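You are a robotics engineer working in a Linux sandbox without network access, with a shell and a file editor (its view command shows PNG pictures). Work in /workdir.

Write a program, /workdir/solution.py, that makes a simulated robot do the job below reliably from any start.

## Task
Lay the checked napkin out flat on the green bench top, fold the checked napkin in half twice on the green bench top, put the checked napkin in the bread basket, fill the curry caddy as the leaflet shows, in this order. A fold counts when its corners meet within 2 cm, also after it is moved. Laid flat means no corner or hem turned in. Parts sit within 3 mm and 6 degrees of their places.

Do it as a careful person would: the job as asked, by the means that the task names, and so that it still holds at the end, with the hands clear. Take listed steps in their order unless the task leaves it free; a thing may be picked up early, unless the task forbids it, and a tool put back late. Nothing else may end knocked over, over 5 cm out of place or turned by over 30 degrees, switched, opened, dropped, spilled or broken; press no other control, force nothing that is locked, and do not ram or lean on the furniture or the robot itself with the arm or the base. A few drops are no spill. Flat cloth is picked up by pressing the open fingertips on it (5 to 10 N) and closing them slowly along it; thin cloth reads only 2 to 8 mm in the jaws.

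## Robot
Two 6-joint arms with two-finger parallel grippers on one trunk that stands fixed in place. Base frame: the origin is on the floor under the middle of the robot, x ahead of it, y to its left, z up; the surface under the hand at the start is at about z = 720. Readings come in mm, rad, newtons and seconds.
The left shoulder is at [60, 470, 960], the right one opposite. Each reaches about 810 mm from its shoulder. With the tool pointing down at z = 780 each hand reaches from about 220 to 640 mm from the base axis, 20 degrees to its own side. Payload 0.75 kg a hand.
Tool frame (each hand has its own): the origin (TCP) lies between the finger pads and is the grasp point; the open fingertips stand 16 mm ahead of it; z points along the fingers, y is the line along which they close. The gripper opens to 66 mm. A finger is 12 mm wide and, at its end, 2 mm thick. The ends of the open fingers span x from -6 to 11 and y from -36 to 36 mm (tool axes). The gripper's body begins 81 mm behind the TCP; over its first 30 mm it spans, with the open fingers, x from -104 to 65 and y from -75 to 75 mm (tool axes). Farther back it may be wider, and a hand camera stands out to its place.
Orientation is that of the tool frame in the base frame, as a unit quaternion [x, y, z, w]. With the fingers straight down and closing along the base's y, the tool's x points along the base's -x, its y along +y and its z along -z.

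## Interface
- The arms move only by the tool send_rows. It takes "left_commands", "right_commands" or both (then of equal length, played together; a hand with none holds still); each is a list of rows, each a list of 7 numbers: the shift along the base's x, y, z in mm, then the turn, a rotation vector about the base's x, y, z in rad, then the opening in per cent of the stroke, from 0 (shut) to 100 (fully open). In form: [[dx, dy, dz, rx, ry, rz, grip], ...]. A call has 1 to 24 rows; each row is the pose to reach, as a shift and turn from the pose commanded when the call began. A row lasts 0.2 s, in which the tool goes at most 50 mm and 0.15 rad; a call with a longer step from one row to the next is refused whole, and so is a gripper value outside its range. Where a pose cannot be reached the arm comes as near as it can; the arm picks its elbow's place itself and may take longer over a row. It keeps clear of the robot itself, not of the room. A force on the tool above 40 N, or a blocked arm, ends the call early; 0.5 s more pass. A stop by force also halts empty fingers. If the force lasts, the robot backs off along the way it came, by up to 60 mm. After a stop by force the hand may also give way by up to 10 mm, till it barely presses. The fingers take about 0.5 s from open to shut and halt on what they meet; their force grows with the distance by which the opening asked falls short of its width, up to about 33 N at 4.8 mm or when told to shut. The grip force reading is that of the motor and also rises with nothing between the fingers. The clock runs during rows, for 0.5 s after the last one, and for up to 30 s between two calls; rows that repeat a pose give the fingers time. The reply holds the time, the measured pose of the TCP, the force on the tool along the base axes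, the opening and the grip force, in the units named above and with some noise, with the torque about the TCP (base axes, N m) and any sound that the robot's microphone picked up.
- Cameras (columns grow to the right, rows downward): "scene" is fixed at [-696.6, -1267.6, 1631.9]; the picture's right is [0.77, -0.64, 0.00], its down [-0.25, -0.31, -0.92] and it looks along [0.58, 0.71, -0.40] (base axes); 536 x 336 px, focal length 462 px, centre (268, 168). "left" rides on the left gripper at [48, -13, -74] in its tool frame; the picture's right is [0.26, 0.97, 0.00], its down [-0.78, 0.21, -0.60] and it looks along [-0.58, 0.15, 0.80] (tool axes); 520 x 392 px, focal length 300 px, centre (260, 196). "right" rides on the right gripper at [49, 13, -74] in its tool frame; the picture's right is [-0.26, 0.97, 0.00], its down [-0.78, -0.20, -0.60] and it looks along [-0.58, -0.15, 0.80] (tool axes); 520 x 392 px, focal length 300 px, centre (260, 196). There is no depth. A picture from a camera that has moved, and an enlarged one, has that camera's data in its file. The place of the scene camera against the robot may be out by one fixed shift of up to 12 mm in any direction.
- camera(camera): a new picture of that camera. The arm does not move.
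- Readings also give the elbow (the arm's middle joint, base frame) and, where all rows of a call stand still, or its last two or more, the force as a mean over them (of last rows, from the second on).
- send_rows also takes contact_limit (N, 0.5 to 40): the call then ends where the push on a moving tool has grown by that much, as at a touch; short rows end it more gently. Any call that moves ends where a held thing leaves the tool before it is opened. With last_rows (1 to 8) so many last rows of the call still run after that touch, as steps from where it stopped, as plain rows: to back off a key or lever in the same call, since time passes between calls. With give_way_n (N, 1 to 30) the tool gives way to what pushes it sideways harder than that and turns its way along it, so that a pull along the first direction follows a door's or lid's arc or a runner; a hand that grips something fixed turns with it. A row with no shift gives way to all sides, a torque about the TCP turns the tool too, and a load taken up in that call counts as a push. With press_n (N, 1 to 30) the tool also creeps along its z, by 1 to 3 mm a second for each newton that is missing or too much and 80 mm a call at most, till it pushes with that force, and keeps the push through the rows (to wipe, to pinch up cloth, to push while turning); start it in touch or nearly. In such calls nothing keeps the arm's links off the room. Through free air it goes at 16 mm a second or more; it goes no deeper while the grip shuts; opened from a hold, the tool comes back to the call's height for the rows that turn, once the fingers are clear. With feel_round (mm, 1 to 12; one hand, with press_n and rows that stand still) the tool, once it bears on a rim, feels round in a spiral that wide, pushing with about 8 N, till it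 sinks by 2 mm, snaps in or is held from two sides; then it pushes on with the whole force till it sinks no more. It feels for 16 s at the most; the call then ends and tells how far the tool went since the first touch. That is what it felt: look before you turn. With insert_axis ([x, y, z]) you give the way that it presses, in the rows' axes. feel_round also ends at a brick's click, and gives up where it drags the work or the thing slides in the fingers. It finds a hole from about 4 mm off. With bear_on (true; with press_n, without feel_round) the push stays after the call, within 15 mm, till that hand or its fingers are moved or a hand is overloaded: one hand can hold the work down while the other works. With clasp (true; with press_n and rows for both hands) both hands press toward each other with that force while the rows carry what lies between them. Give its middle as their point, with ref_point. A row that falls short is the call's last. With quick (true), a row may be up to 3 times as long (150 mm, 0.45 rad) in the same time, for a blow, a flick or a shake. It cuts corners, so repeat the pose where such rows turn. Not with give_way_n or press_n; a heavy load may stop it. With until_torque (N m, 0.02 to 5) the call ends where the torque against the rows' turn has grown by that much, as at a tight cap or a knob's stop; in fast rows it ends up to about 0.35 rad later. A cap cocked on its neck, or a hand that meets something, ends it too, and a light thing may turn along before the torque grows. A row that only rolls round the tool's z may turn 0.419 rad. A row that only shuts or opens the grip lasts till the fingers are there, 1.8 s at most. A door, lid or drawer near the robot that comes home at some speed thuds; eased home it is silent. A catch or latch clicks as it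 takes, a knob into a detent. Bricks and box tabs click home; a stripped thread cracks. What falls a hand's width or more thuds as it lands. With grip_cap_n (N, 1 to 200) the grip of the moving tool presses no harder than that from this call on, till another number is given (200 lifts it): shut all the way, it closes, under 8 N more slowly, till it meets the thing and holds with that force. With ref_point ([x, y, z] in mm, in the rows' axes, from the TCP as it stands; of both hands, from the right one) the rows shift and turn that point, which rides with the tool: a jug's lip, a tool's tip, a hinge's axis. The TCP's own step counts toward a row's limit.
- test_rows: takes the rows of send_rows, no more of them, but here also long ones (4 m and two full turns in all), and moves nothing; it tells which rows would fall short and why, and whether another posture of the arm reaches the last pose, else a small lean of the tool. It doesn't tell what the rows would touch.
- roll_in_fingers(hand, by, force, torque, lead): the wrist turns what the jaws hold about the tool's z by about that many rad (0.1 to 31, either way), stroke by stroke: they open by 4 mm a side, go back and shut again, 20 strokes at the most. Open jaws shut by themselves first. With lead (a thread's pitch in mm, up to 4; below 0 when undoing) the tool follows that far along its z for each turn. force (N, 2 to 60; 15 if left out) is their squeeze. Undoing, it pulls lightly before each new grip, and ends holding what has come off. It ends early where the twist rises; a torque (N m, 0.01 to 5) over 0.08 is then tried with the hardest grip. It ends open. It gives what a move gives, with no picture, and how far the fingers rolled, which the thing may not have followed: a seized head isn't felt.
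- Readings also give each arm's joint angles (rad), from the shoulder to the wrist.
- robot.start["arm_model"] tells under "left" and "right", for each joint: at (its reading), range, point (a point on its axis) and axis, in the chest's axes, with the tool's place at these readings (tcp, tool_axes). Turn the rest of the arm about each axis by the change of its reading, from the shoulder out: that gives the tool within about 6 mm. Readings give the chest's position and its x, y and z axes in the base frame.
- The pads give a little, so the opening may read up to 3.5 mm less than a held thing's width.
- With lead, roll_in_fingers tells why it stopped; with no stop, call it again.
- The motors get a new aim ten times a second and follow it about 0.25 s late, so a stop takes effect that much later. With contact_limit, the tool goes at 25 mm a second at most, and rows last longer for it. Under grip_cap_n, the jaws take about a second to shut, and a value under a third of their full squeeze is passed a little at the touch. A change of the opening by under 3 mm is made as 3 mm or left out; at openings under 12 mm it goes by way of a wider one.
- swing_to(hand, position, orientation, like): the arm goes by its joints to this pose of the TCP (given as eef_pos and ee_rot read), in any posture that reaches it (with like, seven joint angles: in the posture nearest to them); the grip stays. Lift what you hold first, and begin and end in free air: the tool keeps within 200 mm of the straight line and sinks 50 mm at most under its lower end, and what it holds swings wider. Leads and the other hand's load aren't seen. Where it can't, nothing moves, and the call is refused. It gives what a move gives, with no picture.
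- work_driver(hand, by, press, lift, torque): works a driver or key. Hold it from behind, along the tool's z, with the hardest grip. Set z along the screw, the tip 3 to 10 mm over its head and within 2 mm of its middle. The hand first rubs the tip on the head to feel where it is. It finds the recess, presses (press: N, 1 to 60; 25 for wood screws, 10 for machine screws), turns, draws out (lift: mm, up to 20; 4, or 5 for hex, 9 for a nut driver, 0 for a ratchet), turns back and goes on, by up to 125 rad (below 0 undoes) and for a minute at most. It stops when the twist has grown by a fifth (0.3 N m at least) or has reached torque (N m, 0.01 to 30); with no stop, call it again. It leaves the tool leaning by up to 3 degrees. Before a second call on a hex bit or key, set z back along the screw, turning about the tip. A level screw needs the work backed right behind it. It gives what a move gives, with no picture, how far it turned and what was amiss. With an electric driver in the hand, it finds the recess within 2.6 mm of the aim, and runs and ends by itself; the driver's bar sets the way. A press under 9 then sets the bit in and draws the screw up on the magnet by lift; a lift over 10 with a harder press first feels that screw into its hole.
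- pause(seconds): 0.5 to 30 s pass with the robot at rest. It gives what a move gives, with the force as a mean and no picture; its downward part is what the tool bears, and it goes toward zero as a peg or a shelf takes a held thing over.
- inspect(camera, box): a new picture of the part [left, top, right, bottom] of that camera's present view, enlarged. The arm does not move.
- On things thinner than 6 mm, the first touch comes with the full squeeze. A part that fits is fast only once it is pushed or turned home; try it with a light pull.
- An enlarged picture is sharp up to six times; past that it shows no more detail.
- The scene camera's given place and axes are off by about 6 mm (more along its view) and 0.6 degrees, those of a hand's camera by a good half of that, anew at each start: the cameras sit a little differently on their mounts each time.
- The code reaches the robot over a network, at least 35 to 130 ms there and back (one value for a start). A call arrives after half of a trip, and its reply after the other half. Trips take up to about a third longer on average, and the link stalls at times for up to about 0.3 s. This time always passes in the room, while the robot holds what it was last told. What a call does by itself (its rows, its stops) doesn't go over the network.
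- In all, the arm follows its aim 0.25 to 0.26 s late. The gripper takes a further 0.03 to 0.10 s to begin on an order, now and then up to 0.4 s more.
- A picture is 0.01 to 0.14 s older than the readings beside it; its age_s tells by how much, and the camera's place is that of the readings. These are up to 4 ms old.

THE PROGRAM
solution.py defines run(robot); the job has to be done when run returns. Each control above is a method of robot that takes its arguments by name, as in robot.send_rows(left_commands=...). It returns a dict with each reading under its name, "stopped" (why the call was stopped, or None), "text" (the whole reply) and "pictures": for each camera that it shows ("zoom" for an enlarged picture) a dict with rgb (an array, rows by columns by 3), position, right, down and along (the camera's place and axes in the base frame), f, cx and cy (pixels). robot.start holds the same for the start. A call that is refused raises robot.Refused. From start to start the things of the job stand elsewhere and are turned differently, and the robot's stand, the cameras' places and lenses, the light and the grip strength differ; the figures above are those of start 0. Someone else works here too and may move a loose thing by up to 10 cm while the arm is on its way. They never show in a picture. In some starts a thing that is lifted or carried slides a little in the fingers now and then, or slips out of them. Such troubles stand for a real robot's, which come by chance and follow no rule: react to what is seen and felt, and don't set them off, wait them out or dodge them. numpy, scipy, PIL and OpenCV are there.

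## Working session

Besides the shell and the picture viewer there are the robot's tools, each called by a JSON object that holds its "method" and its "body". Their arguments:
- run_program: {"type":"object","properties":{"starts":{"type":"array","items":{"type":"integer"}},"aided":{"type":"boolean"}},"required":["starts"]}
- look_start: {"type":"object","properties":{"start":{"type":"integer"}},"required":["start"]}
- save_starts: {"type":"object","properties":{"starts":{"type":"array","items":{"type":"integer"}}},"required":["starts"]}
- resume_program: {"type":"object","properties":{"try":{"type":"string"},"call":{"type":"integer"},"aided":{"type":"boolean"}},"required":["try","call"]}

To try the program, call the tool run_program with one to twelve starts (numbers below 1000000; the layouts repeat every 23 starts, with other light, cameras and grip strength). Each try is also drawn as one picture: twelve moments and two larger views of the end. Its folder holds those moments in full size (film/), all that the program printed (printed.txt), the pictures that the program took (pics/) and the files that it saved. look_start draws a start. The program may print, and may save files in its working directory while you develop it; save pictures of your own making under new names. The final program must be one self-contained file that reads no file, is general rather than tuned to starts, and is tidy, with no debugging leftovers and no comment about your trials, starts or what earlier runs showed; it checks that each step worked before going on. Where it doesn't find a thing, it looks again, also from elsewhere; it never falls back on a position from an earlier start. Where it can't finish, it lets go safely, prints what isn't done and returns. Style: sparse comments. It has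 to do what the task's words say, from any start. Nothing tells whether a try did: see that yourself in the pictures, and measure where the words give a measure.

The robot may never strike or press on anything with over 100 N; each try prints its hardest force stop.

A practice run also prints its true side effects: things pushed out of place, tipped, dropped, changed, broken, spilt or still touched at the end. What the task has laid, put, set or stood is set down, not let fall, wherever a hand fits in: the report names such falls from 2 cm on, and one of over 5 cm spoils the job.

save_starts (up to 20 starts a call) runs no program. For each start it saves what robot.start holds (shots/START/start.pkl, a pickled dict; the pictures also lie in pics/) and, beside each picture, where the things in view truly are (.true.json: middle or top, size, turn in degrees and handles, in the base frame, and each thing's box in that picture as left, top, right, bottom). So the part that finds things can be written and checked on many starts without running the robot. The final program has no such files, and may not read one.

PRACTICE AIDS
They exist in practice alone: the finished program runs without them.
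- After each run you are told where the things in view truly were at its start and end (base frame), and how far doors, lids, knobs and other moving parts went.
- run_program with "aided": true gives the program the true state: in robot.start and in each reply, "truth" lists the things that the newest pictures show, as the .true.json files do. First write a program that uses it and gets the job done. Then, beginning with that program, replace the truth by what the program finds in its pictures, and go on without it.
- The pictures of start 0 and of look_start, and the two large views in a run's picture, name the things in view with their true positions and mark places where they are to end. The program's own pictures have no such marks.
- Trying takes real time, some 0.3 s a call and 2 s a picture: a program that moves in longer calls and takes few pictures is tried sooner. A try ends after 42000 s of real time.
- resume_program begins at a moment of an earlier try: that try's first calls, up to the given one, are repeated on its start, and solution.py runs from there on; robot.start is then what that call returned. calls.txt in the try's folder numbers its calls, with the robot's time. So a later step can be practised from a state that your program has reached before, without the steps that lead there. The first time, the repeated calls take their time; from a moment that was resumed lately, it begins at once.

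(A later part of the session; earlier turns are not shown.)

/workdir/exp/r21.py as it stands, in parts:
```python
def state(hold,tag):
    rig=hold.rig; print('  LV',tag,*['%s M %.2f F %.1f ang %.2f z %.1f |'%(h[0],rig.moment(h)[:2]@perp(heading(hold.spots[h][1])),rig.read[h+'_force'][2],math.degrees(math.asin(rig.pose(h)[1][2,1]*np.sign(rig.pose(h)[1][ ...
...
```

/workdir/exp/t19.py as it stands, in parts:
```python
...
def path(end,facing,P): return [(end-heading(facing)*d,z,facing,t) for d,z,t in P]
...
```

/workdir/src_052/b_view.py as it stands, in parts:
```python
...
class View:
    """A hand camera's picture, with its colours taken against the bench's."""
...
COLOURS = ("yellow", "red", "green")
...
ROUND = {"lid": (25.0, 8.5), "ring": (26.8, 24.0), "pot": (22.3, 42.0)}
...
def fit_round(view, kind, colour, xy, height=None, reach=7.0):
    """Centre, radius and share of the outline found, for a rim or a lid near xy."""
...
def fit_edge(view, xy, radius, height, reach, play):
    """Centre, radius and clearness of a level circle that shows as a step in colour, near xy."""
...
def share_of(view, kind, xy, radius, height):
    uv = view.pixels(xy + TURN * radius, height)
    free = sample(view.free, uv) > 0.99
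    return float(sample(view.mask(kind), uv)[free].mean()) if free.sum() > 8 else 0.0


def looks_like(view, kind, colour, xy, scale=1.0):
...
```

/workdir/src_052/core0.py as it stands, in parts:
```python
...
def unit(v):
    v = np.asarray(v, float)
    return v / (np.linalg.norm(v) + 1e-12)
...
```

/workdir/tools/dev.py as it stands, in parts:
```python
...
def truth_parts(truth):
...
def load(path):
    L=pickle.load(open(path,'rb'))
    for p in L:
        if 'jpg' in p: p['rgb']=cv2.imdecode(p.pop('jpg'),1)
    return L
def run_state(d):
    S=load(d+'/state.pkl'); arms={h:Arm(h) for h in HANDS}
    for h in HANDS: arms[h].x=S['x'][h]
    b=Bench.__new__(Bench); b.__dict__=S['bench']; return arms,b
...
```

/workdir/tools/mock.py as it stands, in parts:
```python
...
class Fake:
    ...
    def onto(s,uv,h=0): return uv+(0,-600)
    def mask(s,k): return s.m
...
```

```bash
cd /workdir; for s in 25 28 29 23; do echo $s; ls runs/053_start$s/pics/*.png | tail -n 14 | xargs -n1 basename | tr '\n' ' '; echo; done; cat > tools/mont.py <<'E'
import sys,cv2,numpy as np
d=sys.argv[1]; names=sys.argv[2:]
ims=[]
for n in names:
    p=n if '/' in n else f'runs/{d}/pics/{n}_left.png'
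    im=cv2.imread(p); cv2.putText(im,n[-22:],(5,20),0,0.6,(255,255,255),2); ims.append(cv2.resize(im,(520,392)))
while len(ims)%3: ims.append(ims[0]*0)
cv2.imwrite('view/a.png',np.vstack([np.hstack(ims[i:i+3]) for i in range(0,len(ims),3)]))
E
cat exp/trace.py | head -90
```

```text
25
331_right.png 336_zoom.png 338_right.png 339_right.png 343_left.png 345_left.png 347_left.png 349_left.png 351_left.png 353_left.png 355_left.png 358_left.png 361_left.png 363_left.png 
28
450_left.png 456_left.png 467_left.png 469_left.png 471_left.png 476_left.png 479_left.png 481_left.png 483_left.png 485_left.png 488_left.png 491_left.png 493_left.png 495_left.png 
29
489_left.png 491_left.png 493_left.png 495_left.png 502_left.png 504_left.png 506_left.png 509_left.png 511_left.png 513_left.png 515_left.png 517_left.png 520_left.png 522_left.png 
23
564_left.png 572_left.png 581_left.png 583_left.png 585_left.png 592_left.png 601_left.png 603_left.png 605_left.png 612_left.png 622_left.png 625_left.png 627_left.png 642_left.png 

import sys, os, pickle, time
START = int(os.getcwd().split('start')[-1].split('_')[0]) if 'start' in os.getcwd() else -1
class Tee:
    def __init__(s): s.f=open('log.txt','w')
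    def write(s,x): s.f.write(x); s.f.flush()
    def flush(s): pass
np.set_printoptions(precision=1,suppress=True,linewidth=250)
STACK=[]
class Spy:
    def __init__(s,robot): s.r=robot; s.start=robot.start; s.Refused=robot.Refused; s.log=[]; s.n=0; s.tag=''; s.truth=robot.start.get('truth'); s.t=robot.start.get('time_s',0); s.T={}; s.fmax=0; s.times=[]; s.t0=time.time()
    def __getattr__(s,name):
        def call(**k):
            if s.t>G.get('limit',1e9): G['limit']=1e9; raise TimeUp
            t0=time.time(); r=getattr(s.r,name)(**k); s.n+=1; s.last=r
            s.times.append((s.n,name,'.'.join(STACK[-2:]),r.get('time_s',s.t)-s.t,time.time()-t0)); s.t=r.get('time_s',s.t)
            if r.get('truth'): s.truth=r['truth']; s.T.update({t['name']:t for t in s.truth})
            for p in (r.get('pictures') or {}).values():
                p=dict(p); rgb=p.pop('rgb'); p['jpg']=cv2.imencode('.png',np.asarray(rgb,np.uint8))[1]
                p.update(cam=k.get('camera'),truth=r.get('truth'),tag=s.tag or '.'.join(STACK[-2:]),n=s.n,t=s.t); s.log.append(p)
            if name=='send_rows':
                extra=[l[:260] for l in r['text'].split('\n') if l and not l.startswith(('time_s','left_','right_','chest','left joints','right joints','stops so far','head pan'))]
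                if extra: print('   ! call',s.n,'t=%.1f'%s.t,'.'.join(STACK[-2:]),extra)
            return r
        return call
G={}
def brief(x):
    if isinstance(x,Cloth): return 'Cloth(%.2f)'%x.area
    if isinstance(x,dict): return '{'+' '.join(f'{brief(k)}:{brief(v)}' for k,v in x.items())+'}'
    if isinstance(x,(tuple,list)): return '('+' '.join(map(brief,x))+')'
    if isinstance(x,(float,np.floating)): return '%.2f'%x
    if isinstance(x,np.ndarray): return str(x) if x.size<5 else 'M'
    return str(x) if isinstance(x,(str,int,bool,np.bool_,type(None))) else '_'
def traced(cls,name,after=None,quiet=False):
    f=getattr(cls,name)
    def w(self,*a,**k):
        spy=G['spy']; STACK.append(name); n0=spy.n; r='EXC'
        try: r=f(self,*a,**k); return r
        finally:
            if not quiet: print(' '*len(STACK)+f'{name} #{n0}-{spy.n} t={spy.t:.0f}',brief(a)[:150],'->',brief(r)[:200])
            if after: after(self,a,r)
            STACK.pop()
    setattr(cls,name,w)
def napkin_truth(tag=''):
    for t in G['spy'].truth or []:
        if 'own_corners' in t:
            C=np.array(t['own_corners'],float); d=lambda i,j:int(norm(C[i]-C[j]))
            print('NAP',tag,'#%d'%G['spy'].n,(C-vec(0,0,720)).astype(int).tolist(),t['lies_open'],'top',t['top_z']-720,'sides',[d(i,i-3) for i in range(4)],'diag',d(0,2),d(1,3))
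def scene(tag,c=None,r=260):
    spy=G['spy']; old,spy.tag=spy.tag,tag
    if 'scene' not in G: G['scene']=spy.start.get('pictures',{}).get('scene') or spy.camera(camera='scene')['pictures']['scene']
    p=G['scene']; X=(vec(400,30,860) if c is None else c)-p['position']; z=X@p['along']; u=p['cx']+p['f']*(X@p['right'])/z; v=p['cy']+p['f']*(X@p['down'])/z; k=p['f']*r/z
    spy.inspect(camera='scene',box=[int(x) for x in (max(0,u-k*1.33),max(0,v-k),min(536,u+k*1.33),min(336,v+k))]); spy.tag=old; napkin_truth(tag)
def snap(tag,hands=HANDS):
    spy=G['spy']; old,spy.tag=spy.tag,tag
    for h in hands: spy.camera(camera=h)
    spy.tag=old
def show(tag,hands=HANDS):
    g=G['rig']; print('   ',tag,*[f"{h[0]} {g.pose(h)[0]-vec(0,0,720)} F{np.array(g.read.get(h+'_mean force',g.read[h+'_force']))} o{g.opening(h)}" for h in hands])
def part_truth(key):
    for n,t in G['spy'].T.items():
        w=n.split()
        if (w[-1],w[0])==tuple(key): return np.r_[t['centre'][:2],t['centre'][2]-720]
def save_state():
    g=G['rig']; pickle.dump(dict(x={h:g.arms[h].x for h in HANDS},bench=dict(G['bench'].__dict__,cloth=None) if 'bench' in G else None,extra=G.get('extra')),open('state.pkl','wb'))
def load_state(rig,path):
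    S=pickle.load(open(path,'rb')); b=Bench.__new__(Bench); b.__dict__=S['bench']
    for h in HANDS: rig.arms[h].x=S['x'][h]
    b.right_end=float(MAP[0,(b.to_wall[0]>0).argmax(),1])
    G['bench']=b; G['extra']=S.get('extra'); return b
def run(robot):
    sys.stdout=Tee(); G['spy']=Spy(robot); G['rig']=rig=Rig(G['spy'])
    try: body(rig)
    except BaseException:
        import traceback; traceback.print_exc(file=sys.stdout); print('EXCEPTION',file=sys.stderr)
    save_state(); pickle.dump(G['spy'].log,open('log.pkl','wb')); pickle.dump(G['spy'].times,open('times.pkl','wb')); print('END t=%.0f real %.0f'%(G['spy'].t,time.time()-G['spy'].t0))
class TimeUp(BaseException): pass
def true3():
    return np.array([t['own_corners'] for t in G['spy'].T.values() if 'own_corners' in t][0],float)
def aided(): return any('own_corners' in t for t in G['spy'].T.values())
def spread_of():
    if not aided(): return None
    C=true3(); return sorted(int(norm(C[i]-C[j])) for i in range(4) for j in range(i))
def pairs(tag):
    if not aided(): return
    C=true3(); i=min(((0,1),(2,3)),((0,3),(1,2)),key=lambda q:sum(norm(C[a]-C[b]) for a,b in q))
    print('PAIRS',tag,*[f'{(C[a]-vec(0,0,720)).astype(int)} d{(C[b]-C[a]).astype(int)} {norm(C[a]-C[b]):.0f} |' for a,b in i],'D',spread_of())
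for n in ('search','pick','move_aside','seat','aim','sits','park','find_caddy','set_down'): traced(Parts,n)
for n in ('find','slide'): traced(Basket,n)
traced(Napkin,'look',lambda s,a,r:(napkin_truth('look'),None if isinstance(r,str) else print('     seen',r.corners().round().astype(int).tolist(),'box',np.linalg.norm(r.sides(),axis=1),'lengths',r.lengths(),'bite %.1f'%r.bite(),'D',spread_of())))
```

```bash
cd /workdir; python3 tools/mont.py x runs/053_start25/pics/{343,345,347}_left.png runs/053_start28/pics/{476,479,481}_left.png runs/053_start29/pics/{493,495,502}_left.png runs/053_start23/pics/{564,583,642}_left.png
```

```text
(no output)
```

View /workdir/view/a.png

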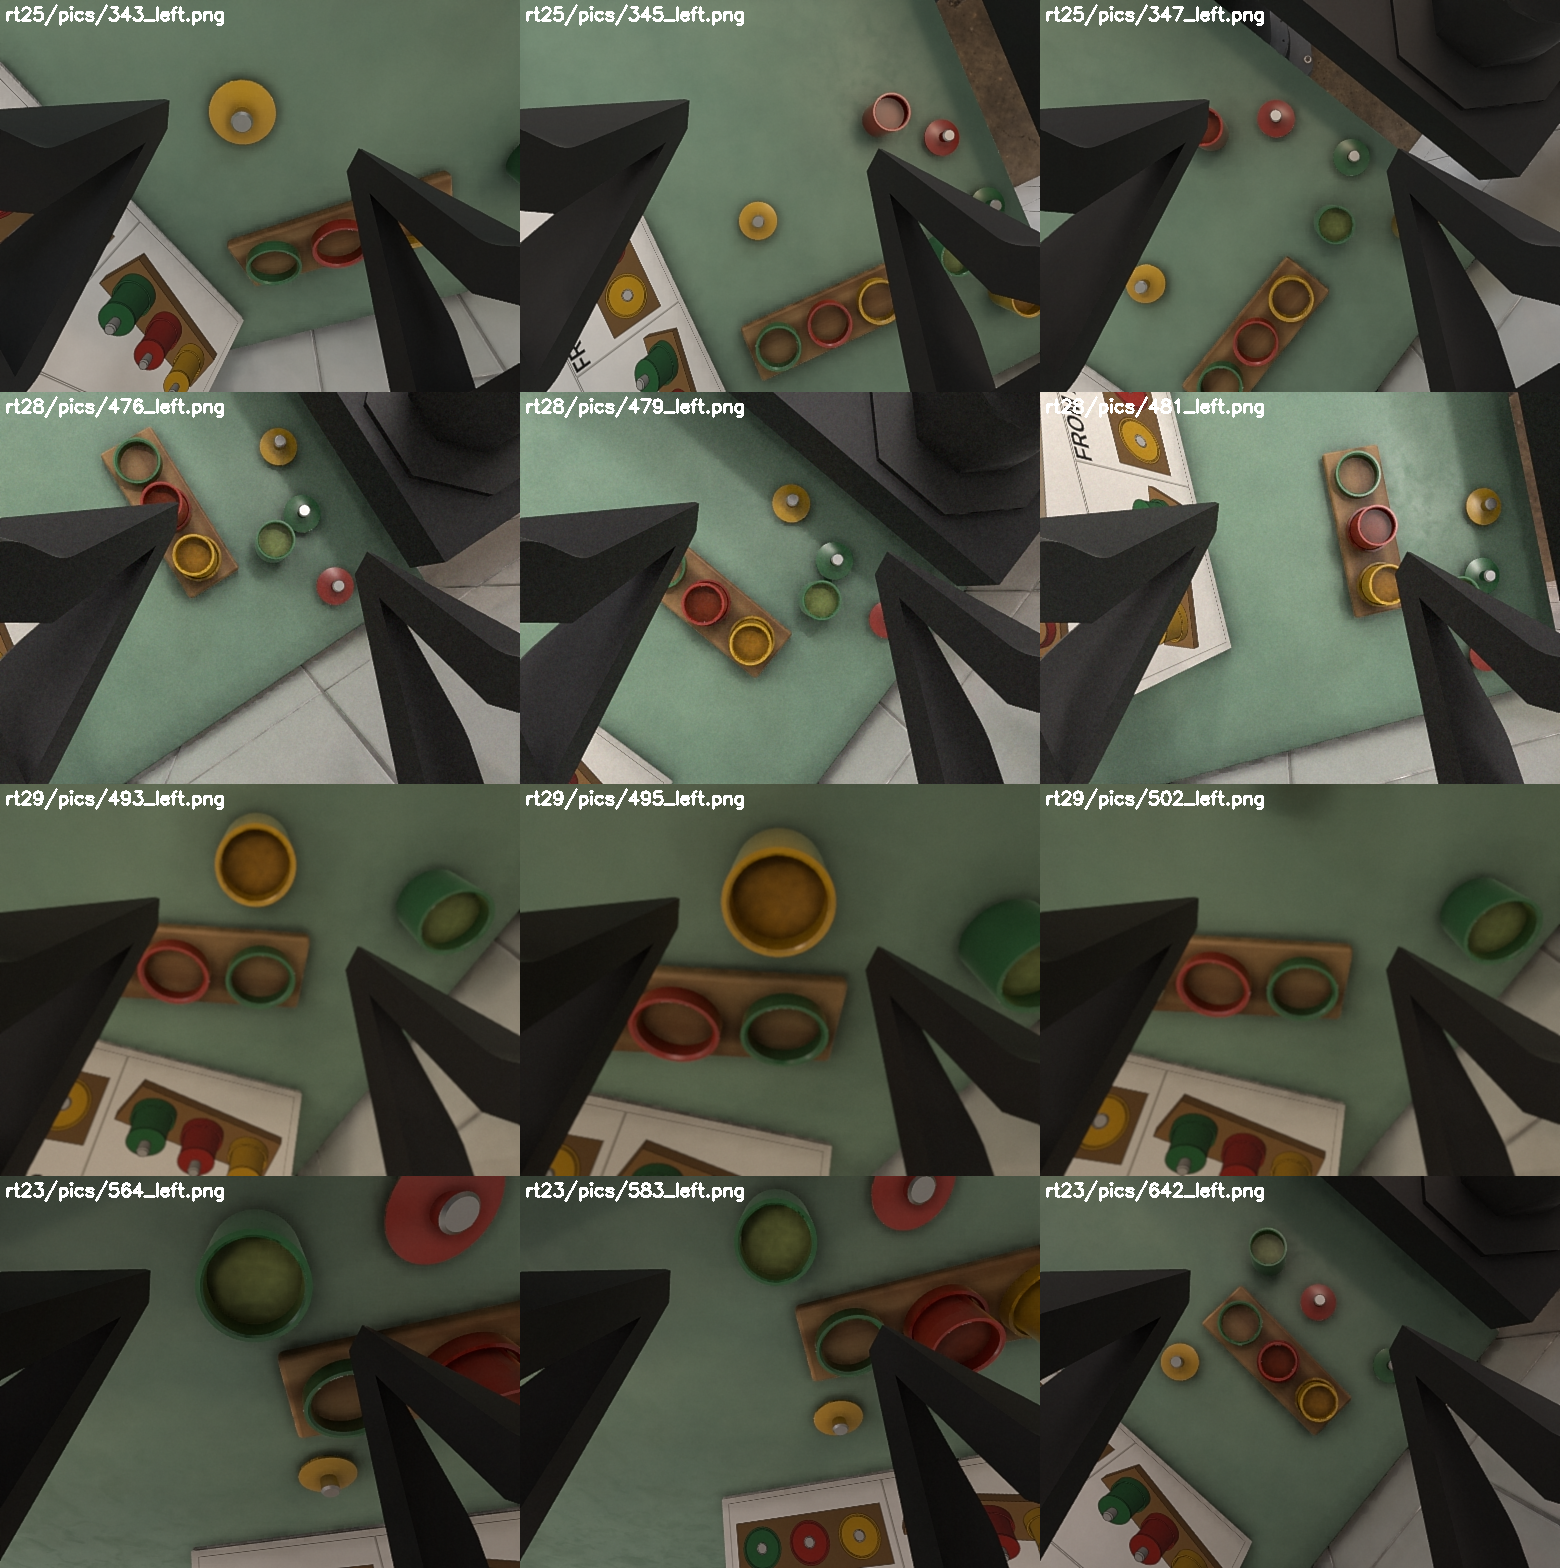

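```bash
cd /workdir; python3 tools/mont.py x runs/053_start25/pics/{355,358,361}_left.png runs/053_start29/pics/{504,506,511}_left.png runs/053_start23/pics/{514,524,545}_left.png runs/053_start23/pics/{612,622,625}_left.png 2>&1 | tail -n 1; ls runs/053_start23/pics/*.png | tail -n 45 | xargs -n1 basename | tr '\n' ' '; python3 - <<'E'
import pickle
for s in (23,25):
    L=pickle.load(open(f'/workdir/runs/053_start{s}/log.pkl','rb'))
    print([(p['n'],p['tag']) for p in L[-45:]] if s==23 else '')
    S=pickle.load(open(f'/workdir/runs/053_start{s}/state.pkl','rb')); print({k:v.round() for k,v in S['bench']['parts'].items()})
E
```

```text
412_left.png 414_left.png 416_left.png 419_left.png 421_left.png 423_left.png 429_left.png 440_left.png 442_left.png 444_left.png 451_left.png 461_left.png 464_left.png 466_left.png 480_left.png 482_left.png 484_left.png 490_left.png 501_left.png 504_left.png 506_left.png 512_left.png 523_left.png 525_left.png 527_left.png 541_left.png 543_left.png 545_left.png 551_left.png 560_left.png 562_left.png 564_left.png 572_left.png 581_left.png 583_left.png 585_left.png 592_left.png 601_left.png 603_left.png 605_left.png 612_left.png 622_left.png 625_left.png 627_left.png 642_left.png [(370, 'pick.search'), (372, 'seat.pick'), (374, 'seat.pick'), (377, 'pick.search'), (379, 'seat.pick'), (381, 'seat.pick'), (387, 'seat.aim'), (397, 'seat.sits'), (399, 'seat.pick'), (401, 'seat.pick'), (407, 'seat.aim'), (417, 'seat.sits'), (420, 'seat.pick'), (422, 'seat.pick'), (435, 'seat.find_caddy'), (437, 'seat.pick'), (439, 'seat.pick'), (445, 'seat.aim'), (455, 'seat.sits'), (458, 'seat.pick'), (460, 'seat.pick'), (466, 'seat.aim'), (476, 'seat.sits'), (478, 'seat.pick'), (480, 'seat.pick'), (493, 'seat.find_caddy'), (495, 'seat.pick'), (497, 'seat.pick'),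 (503, 'seat.aim'), (512, 'seat.find_caddy'), (514, 'seat.pick'), (516, 'seat.pick'), (523, 'seat.aim'), (532, 'seat.find_caddy'), (534, 'seat.pick'), (536, 'seat.pick'), (543, 'seat.aim'), (552, 'seat.find_caddy'), (554, 'seat.pick'), (556, 'seat.pick'), (562, 'seat.aim'), (572, 'seat.sits'), (575, 'seat.pick'), (577, 'seat.pick'), (591, 'seat.find_caddy')]
{('lid', 'green'): array([285., 545.]), ('lid', 'red'): array([283., 409.]), ('lid', 'yellow'): array([466., 317.]), ('pot', 'green'): array([276., 320.]), ('pot', 'red'): array([381., 420.]), ('pot', 'yellow'): array([393., 494.]), ('ring', 'green'): array([379., 351.]), ('ring', 'red'): array([386., 422.]), ('ring', 'yellow'): array([393., 494.])}

{('lid', 'green'): array([244., 465.]), ('lid', 'red'): array([265., 353.]), ('lid', 'yellow'): array([542., 355.]), ('pot', 'green'): array([329., 498.]), ('pot', 'red'): array([336., 298.]), ('pot', 'yellow'): array([521., 323.]), ('ring', 'green'): array([581., 510.]), ('ring', 'red'): array([511., 512.]), ('ring', 'yellow'): array([439., 513.])}
```

```bash
cd /workdir; python3 tools/mont.py x runs/053_start25/pics/{355,358,361}_left.png runs/053_start29/pics/{504,506,511}_left.png runs/053_start23/pics/{512,523,551}_left.png runs/053_start23/pics/{612,622,625}_left.png 2>&1 | tail -n 1; grep -n -E "pot yellow|lid yellow" runs/053_start25/log.txt | cut -c1-200 | head -20; sed -n 1,3p runs/053_start25/log.txt
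```

```text
171:   search #303-322 t=424 ((pot yellow)) -> EXC
172:  pick #301-322 t=424 ((pot yellow) (0 0.12 -0.12 0.24 -0.24 0.36 -0.36 0.48)) -> EXC
173: seat #301-322 t=424 ((pot yellow)) -> EXC
survey t=12 9 200.0 [395.  20.] [ 485.9 -247.6    1. ]
 look #20-23 t=24 () -> Cloth(0.21)
NAP look #23 [[310, 75, 1], [386, 5, 0], [525, 5, 1], [408, 103, 14]] 0.21 top 67.0 sides [103, 139, 153, 102] diag 226 101
```

View /workdir/view/a.png

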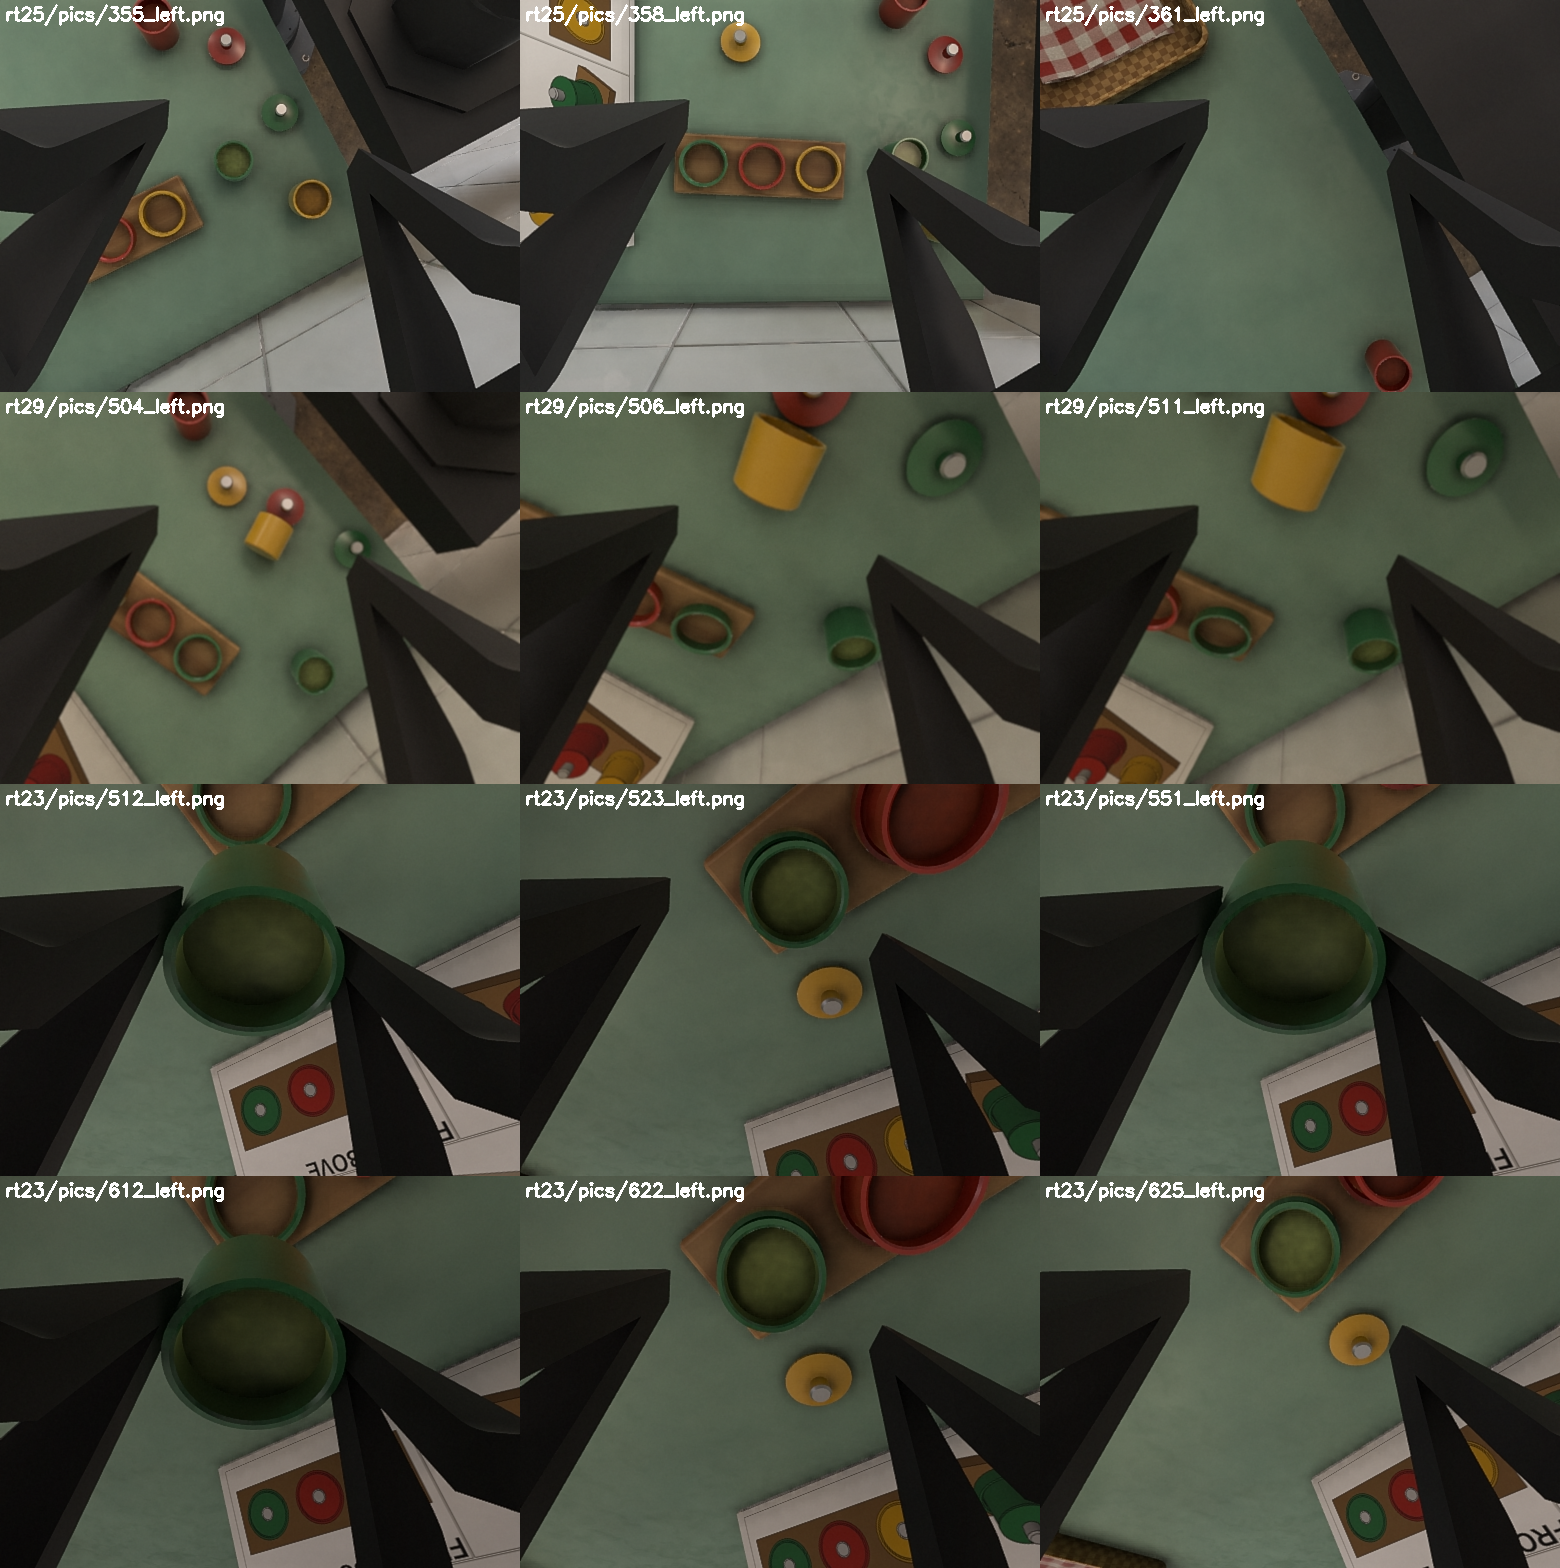

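```bash
cd /workdir; cat tools/dev.py | head -60; cat > tools/sits.py <<'E'
import sys,pickle,glob,re
sys.path.insert(0,'tools')
import numpy as np
for d in sorted(glob.glob(f'runs/{sys.argv[1]}_start*')):
    L=pickle.load(open(d+'/log.pkl','rb')); txt=open(d+'/log.txt').read()
    for m in re.finditer(r'sits #(\d+)-(\d+) t=\d+ \(\((\w+) (\w+)\) \[(.*?)\]\) -> (\w+)',txt):
        n=int(m[1])+1; p=[p for p in L if p['n']==n][0]; T={t['name']:t for t in p['truth'] or []}
        me=[t for k,t in T.items() if k.split()[0]==m[4] and k.split()[-1]==m[3]]
        if m[3]=='pot' and me: print(d[-2:],n,m[3],m[4],m[6],'goal',m[5],'true',me[0]['centre'],me[0].get('top_z'))
E
python3 tools/sits.py 053
```

```text
import sys,pickle,glob,os,time,json
sys.path.insert(0,'/workdir/tools')
from mont import mont
for _f in sorted(glob.glob('/workdir/src/[a-z]_*.py')): exec(compile(open(_f).read(),_f,'exec'))
np.set_printoptions(precision=2,suppress=True,linewidth=200)
def truth_parts(truth):
    o={}
    for t in truth:
        n=t['name'].split()
        if n[-1] in('pot','lid'): o[n[-1],n[0]]=np.array(t['centre'][:2])
        if t['name']=='bread basket': o['basket']=np.r_[t['centre'][:2],math.radians(t['yaw'])]
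        if n[-1]=='caddy':
            for k,c in enumerate(COLOURS): o['ring',c]=np.array(t['centre'][:2])+(k-1)*72*heading(math.radians(t['yaw']))
    return o
def bgr(p): return np.asarray(p['rgb'])[...,::-1].astype(np.uint8).copy()

def load(path):
    L=pickle.load(open(path,'rb'))
    for p in L:
        if 'jpg' in p: p['rgb']=cv2.imdecode(p.pop('jpg'),1)
    return L
def run_state(d):
    S=load(d+'/state.pkl'); arms={h:Arm(h) for h in HANDS}
    for h in HANDS: arms[h].x=S['x'][h]
    b=Bench.__new__(Bench); b.__dict__=S['bench']; return arms,b
def looks(d):
    """(Cloth, napkin truth, zoom pic, views) of every Napkin.look picture pair"""
    arms,b=run_state(d); L=load(d+'/log.pkl'); out=[]
    for p,q in zip(L,L[1:]):
        if p['cam']=='left' and p['tag'].endswith('look') and p['f']<310 and q['f']>310 and q['cam']=='left':
            w=View(arms['left'],p); z=View(arms['left'],q,w.tint); T=[t for t in q['truth'] or [] if 'own_corners' in t]
            out.append((Cloth([z,w],b),T[0] if T else None,q,[z,w]))
    return out
23 397 pot yellow True goal 387.  493.7 777.1 true [395.0, 492.0, 753.0] None
23 417 pot red False goal 384.1 422.4 776.1 true [389.0, 420.0, 757.0] None
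23 455 pot red True goal 381.7 423.1 777.3 true [389.0, 418.0, 753.0] None
23 476 pot green False goal 376.4 350.2 774.  true [382.0, 348.0, 757.0] None
23 572 pot green False goal 373.6 349.1 773.1 true [379.0, 347.0, 757.0] None
24 518 pot yellow False goal 523.3 452.2 778.8 true [530.0, 453.0, 753.0] None
24 557 pot yellow True goal 525.9 449.1 778.6 true [532.0, 452.0, 753.0] None
24 620 pot red True goal 536.9 379.4 779.4 true [539.0, 380.0, 753.0] None
24 641 pot green True goal 545.  307.  775.4 true [549.0, 308.0, 753.0] None
27 315 pot yellow False goal 571.  324.8 775.9 true [574.0, 325.0, 760.0] None
27 354 pot yellow True goal 573.7 324.6 777.4 true [574.0, 324.0, 753.0] None
27 375 pot red True goal 545.5 391.1 777.5 true [548.0, 390.0, 753.0] None
27 396 pot green True goal 517.9 457.4 777.8 true [521.0, 456.0, 753.0] None
28 402 pot yellow True goal 393.8 447.7 778.1 true [388.0, 450.0, 753.0] None
28 422 pot red True goal 393.8 375.9 778.1 true [385.0, 379.0, 753.0] None
31 397 pot yellow True goal 508.9 293.8 778.9 true [506.0, 294.0, 753.0] None
31 418 pot red True goal 575.5 320.9 779.1 true [572.0, 322.0, 753.0] None
31 440 pot green True goal 641.9 348.6 777.7 true [639.0, 350.0, 753.0] None
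32 473 pot yellow True goal 490.5 452.  778.4 true [486.0, 450.0, 753.0] None
32 493 pot red True goal 492.5 380.5 778.9 true [486.0, 376.0, 753.0] None
32 514 pot green True goal 493.6 307.7 775.4 true [486.0, 304.0, 753.0] None
35 733 pot yellow True goal 511.1 470.7 774.4 true [512.0, 469.0, 753.0] None
35 773 pot red True goal 526.7 401.2 772.3 true [526.0, 398.0, 753.0] None
35 794 pot green True goal 539.5 331.1 771.4 true [541.0, 327.0, 753.0] None
36 483 pot yellow True goal 520.9 429.2 778.3 true [523.0, 421.0, 753.0] None
36 503 pot red True goal 586.2 460.2 777.8 true [587.0, 456.0, 753.0] None
36 523 pot green True goal 650.4 493.8 775.8 true [651.0, 489.0, 753.0] None
41 533 pot yellow True goal 637.8 438.5 773.1 true [637.0, 436.0, 753.0] None
41 553 pot red False goal 585.9 488.2 775.7 true [584.0, 488.0, 758.0] None
41 591 pot red True goal 585.4 489.2 775.5 true [586.0, 487.0, 753.0] None
41 612 pot green True goal 533.8 538.5 773.1 true [534.0, 538.0, 753.0] None
44 524 pot yellow True goal 476.3 535.7 778.2 true [482.0, 536.0, 753.0] None
44 543 pot red True goal 476.6 463.3 777.6 true [482.0, 464.0, 753.0] None
44 564 pot green True goal 477.3 391.2 773.1 true [482.0, 391.0, 753.0] None
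```

```bash
cd /workdir; git -C . status >/dev/null 2>&1; cp -r src src_053; cat > tools/mont.py <<'E'
import sys,cv2,numpy as np
def mont(ims,cols=3,path='/workdir/view/a.png',size=(520,392)):
    ims=[cv2.resize(i,size) for i in ims]
    while len(ims)%cols: ims.append(ims[0]*0)
    cv2.imwrite(path,np.vstack([np.hstack(ims[i:i+cols]) for i in range(0,len(ims),cols)]))
if __name__=='__main__':
    ims=[]
    for n in sys.argv[2:]:
        im=cv2.imread(n); cv2.putText(im,n[-22:],(5,20),0,0.6,(255,255,255),2); ims.append(im)
    mont(ims)
E
grep -l "mont(" tools/*.py | tr '\n' ' '; cat > /tmp/d1.py <<'E'
exec(open('/workdir/tools/dev.py').read())
def dbg(view):
    for colour in COLOURS:
        blobs = cv2.morphologyEx(view.mask(colour).astype(np.uint8), cv2.MORPH_CLOSE, np.ones((3, 3), np.uint8))
        for outline in cv2.findContours(blobs, cv2.RETR_EXTERNAL, cv2.CHAIN_APPROX_NONE)[0]:
            if len(outline) < 30: continue
            row=[]
            for kind, (radius, height) in ROUND.items():
                pts = view.onto(cv2.convexHull(outline)[:, 0], height)
                centre, size = cv2.minEnclosingCircle(pts.astype(np.float32))
                out = np.array(centre) - view.p[:2]
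                guess = centre + unit(out) * max(0.0, size - radius - 2) * (kind != "lid")
                fit = fit_round(view, kind, colour, guess)
                row.append(f'{kind} s{size:.0f} '+('None' if fit is None else f'{fit[0].round()} r{fit[1]/radius:.2f} sh{fit[2]:.2f} like{looks_like(view, kind, colour, fit[0], fit[1] / radius):.2f} wood{share_of(view,"wood",fit[0],33,12):.2f}'))
            print(' ',colour,*row,sep=' | ')
d='/workdir/runs/053_start25'; arms,b=run_state(d); L=load(d+'/log.pkl')
for p in L[-4:-3]: print(p['n'],p['tag'],truth_parts(p['truth'])); dbg(View(arms['left'],p))
p=[p for p in L if p['tag']=='pick.search'][5]; print(p['n']); dbg(View(arms['left'],p))
d='/workdir/runs/053_start28'; arms,b=run_state(d); L=load(d+'/log.pkl')
for p in [p for p in L if p['tag']=='pick.search'][:2]: print(p['n'],truth_parts(p['truth'])); dbg(View(arms['left'],p))
d='/workdir/runs/053_start23'; arms,b=run_state(d); L=load(d+'/log.pkl')
for p in [p for p in L if p['tag']=='seat.aim'][-6:]:
    v=View(arms['left'],p); print(p['n'],b.parts['ring','green'],fit_round(v,'ring','green',b.parts['ring','green'],24,10.), fit_edge(v,b.parts['ring','green'],29,24,6,0.09),truth_parts(p['truth']).get(('ring','green')))
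E
python3 /tmp/d1.py
```

```text
tools/lk.py tools/mont.py tools/q.py tools/sh.py 315 pick.search {('ring', 'yellow'): array([441.01, 513.26]), ('ring', 'red'): array([513., 512.]), ('ring', 'green'): array([584.99, 510.74]), ('pot', 'yellow'): array([266., 585.]), ('lid', 'yellow'): array([543., 352.]), ('pot', 'red'): array([335., 295.]), ('lid', 'red'): array([266., 352.]), ('pot', 'green'): array([330., 497.]), ('lid', 'green'): array([243., 464.]), 'basket': array([ 425.  , -279.  ,   -1.59])}
  | yellow | lid s32 [443. 511.] r1.17 sh0.50 like0.00 wood0.66 | ring s31 [439. 514.] r1.00 sh1.00 like1.00 wood0.71 | pot s30 [435. 515.] r1.14 sh1.00 like0.00 wood0.62
  | yellow | lid s25 [259. 588.] r1.08 sh1.00 like0.00 wood0.00 | ring s24 [262. 587.] r0.85 sh0.92 like0.64 wood0.00 | pot s23 [266. 585.] r0.97 sh0.98 like0.86 wood0.11
  | red | lid s32 [515. 512.] r1.18 sh0.46 like0.00 wood0.60 | ring s31 [510. 512.] r0.98 sh0.44 like1.00 wood0.84 | pot s29 [501. 514.] r1.11 sh0.44 like0.00 wood0.67
  | red | lid s25 [265. 353.] r1.00 sh1.00 like0.85 wood0.00 | ring s24 [268. 362.] r0.84 sh0.56 like0.00 wood0.00 | pot s23 [272. 370.] r0.93 sh1.00 like0.40 wood0.00
  | red | lid s36 [333. 274.] r1.07 sh0.71 like0.00 wood0.00 | ring s34 [333. 285.] r0.87 sh0.71 like0.00 wood0.00 | pot s33 [334. 297.] r1.00 sh0.71 like0.98 wood0.00
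  | green | lid s27 [328. 493.] r1.08 sh1.00 like0.00 wood0.00 | ring s26 [328. 495.] r0.86 sh1.00 like0.00 wood0.00 | pot s25 [329. 498.] r0.99 sh1.00 like1.00 wood0.00
  | green | lid s25 [242. 465.] r1.00 sh1.00 like0.87 wood0.00 | ring s24 [245. 471.] r0.93 sh0.31 like0.00 wood0.00 | pot s23 [251. 472.] r0.92 sh0.90 like0.00 wood0.00
315
  | yellow | lid s32 [443. 511.] r1.17 sh0.50 like0.00 wood0.66 | ring s31 [439. 514.] r1.00 sh1.00 like1.00 wood0.71 | pot s30 [435. 515.] r1.14 sh1.00 like0.00 wood0.62
  | yellow | lid s25 [259. 588.] r1.08 sh1.00 like0.00 wood0.00 | ring s24 [262. 587.] r0.85 sh0.92 like0.64 wood0.00 | pot s23 [266. 585.] r0.97 sh0.98 like0.86 wood0.11
  | red | lid s32 [515. 512.] r1.18 sh0.46 like0.00 wood0.60 | ring s31 [510. 512.] r0.98 sh0.44 like1.00 wood0.84 | pot s29 [501. 514.] r1.11 sh0.44 like0.00 wood0.67
  | red | lid s25 [265. 353.] r1.00 sh1.00 like0.85 wood0.00 | ring s24 [268. 362.] r0.84 sh0.56 like0.00 wood0.00 | pot s23 [272. 370.] r0.93 sh1.00 like0.40 wood0.00
  | red | lid s36 [333. 274.] r1.07 sh0.71 like0.00 wood0.00 | ring s34 [333. 285.] r0.87 sh0.71 like0.00 wood0.00 | pot s33 [334. 297.] r1.00 sh0.71 like0.98 wood0.00
  | green | lid s27 [328. 493.] r1.08 sh1.00 like0.00 wood0.00 | ring s26 [328. 495.] r0.86 sh1.00 like0.00 wood0.00 | pot s25 [329. 498.] r0.99 sh1.00 like1.00 wood0.00
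  | green | lid s25 [242. 465.] r1.00 sh1.00 like0.87 wood0.00 | ring s24 [245. 471.] r0.93 sh0.31 like0.00 wood0.00 | pot s23 [251. 472.] r0.92 sh0.90 like0.00 wood0.00
430 {('ring', 'yellow'): array([386.26, 449.99]), ('ring', 'red'): array([385., 378.]), ('ring', 'green'): array([383.74, 306.01]), ('pot', 'yellow'): array([387., 450.]), ('lid', 'yellow'): array([217., 379.]), ('pot', 'red'): array([385., 379.]), ('lid', 'red'): array([254., 577.]), ('pot', 'green'): array([294., 485.]), ('lid', 'green'): array([239., 472.]), 'basket': array([ 413.  , -301.  ,   -1.55])}
  | yellow | lid s34 [399. 438.] r1.12 sh0.77 like0.00 wood0.75 | ring s32 [398. 441.] r0.90 sh0.96 like0.00 wood0.96 | pot s31 [397. 445.] r1.03 sh0.94 like1.00 wood0.97
  | yellow | lid s25 [226. 379.] r1.00 sh1.00 like0.98 wood0.00 | ring s24 None | pot s23 [238. 391.] r0.92 sh1.00 like0.28 wood0.06
  | red | lid s25 [266. 576.] r1.00 sh0.90 like0.86 wood0.00 | ring s24 [270. 574.] r0.82 sh0.88 like0.00 wood0.00 | pot s23 [275. 571.] r0.94 sh0.90 like0.00 wood0.00
  | red | lid s37 [396. 358.] r1.12 sh0.48 like0.00 wood0.51 | ring s36 [395. 365.] r0.92 sh0.48 like0.00 wood0.41 | pot s34 [394. 372.] r1.04 sh0.48 like0.81 wood0.50
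  | green | lid s52 None | ring s50 None | pot s48 [260. 475.] r0.93 sh0.69 like0.00 wood0.00
  | green | lid s31 [391. 302.] r1.13 sh0.44 like0.00 wood0.55 | ring s30 [391. 305.] r1.00 sh1.00 like1.00 wood0.47 | pot s28 [390. 315.] r1.14 sh1.00 like0.00 wood0.56
433 {('ring', 'yellow'): array([386.26, 449.99]), ('ring', 'red'): array([385., 378.]), ('ring', 'green'): array([383.74, 306.01]), ('pot', 'yellow'): array([387., 450.]), ('lid', 'yellow'): array([217., 379.]), ('pot', 'red'): array([385., 379.]), ('lid', 'red'): array([254., 577.]), ('pot', 'green'): array([294., 485.]), ('lid', 'green'): array([239., 472.]), 'basket': array([ 413.  , -301.  ,   -1.55])}
  | yellow | lid s33 [403. 451.] r1.13 sh0.92 like0.00 wood0.62 | ring s32 [401. 450.] r0.92 sh1.00 like0.00 wood0.82 | pot s30 [398. 449.] r1.05 sh1.00 like1.00 wood0.85
  | yellow | lid s24 [226. 379.] r0.99 sh1.00 like1.00 wood0.00 | ring s23 [229. 381.] r0.84 sh0.44 like0.48 wood0.00 | pot s22 [236. 382.] r0.92 sh1.00 like0.00 wood0.06
  | red | lid s22 None | ring s21 None | pot s20 [272. 562.] r0.95 sh0.38 like0.00 wood0.00
  | red | lid s32 [400. 371.] r1.13 sh1.00 like0.00 wood0.53 | ring s31 [398. 373.] r0.91 sh1.00 like0.00 wood0.71 | pot s29 [395. 375.] r1.04 sh1.00 like1.00 wood0.89
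  | green | lid s21 None | ring s20 None | pot s19 None
  | green | lid s54 None | ring s52 None | pot s50 None
445 [379.03 350.81] (array([376.65, 351.09]), np.float64(27.10071853839826), np.float64(0.5208333333333334)) (array([379.18, 353.61]), np.float64(26.612), np.float64(0.513646996539572)) [382.98 347.18]
466 [379.03 350.81] (array([376.43, 350.19]), np.float64(26.794542901432937), np.float64(0.4583333333333333)) (array([378.23, 353.31]), np.float64(26.45), np.float64(0.60682373046875)) [382.98 347.18]
503 [379.03 350.81] (array([373.46, 349.19]), np.float64(26.673945262452115), np.float64(0.375)) (array([375.83, 351.51]), np.float64(26.150000000000002), np.float64(0.496063232421875)) [380.72 346.27]
523 [379.03 350.81] (array([373.9 , 349.31]), np.float64(26.75755533653092), np.float64(0.375)) (array([376.23, 352.11]), np.float64(26.27), np.float64(0.4939478144926183)) [380.72 346.27]
543 [379.03 350.81] (array([373.4 , 349.86]), np.float64(26.87401424542326), np.float64(0.3541666666666667)) (array([375.43, 352.46]), np.float64(26.69), np.float64(0.4941890600955848)) [380.72 346.27]
562 [379.03 350.81] (array([373.57, 349.19]), np.float64(26.683936536347776), np.float64(0.4166666666666667)) (array([375.88, 351.96]), np.float64(26.330000000000002), np.float64(0.5195993535658893)) [380.72 346.27]
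```

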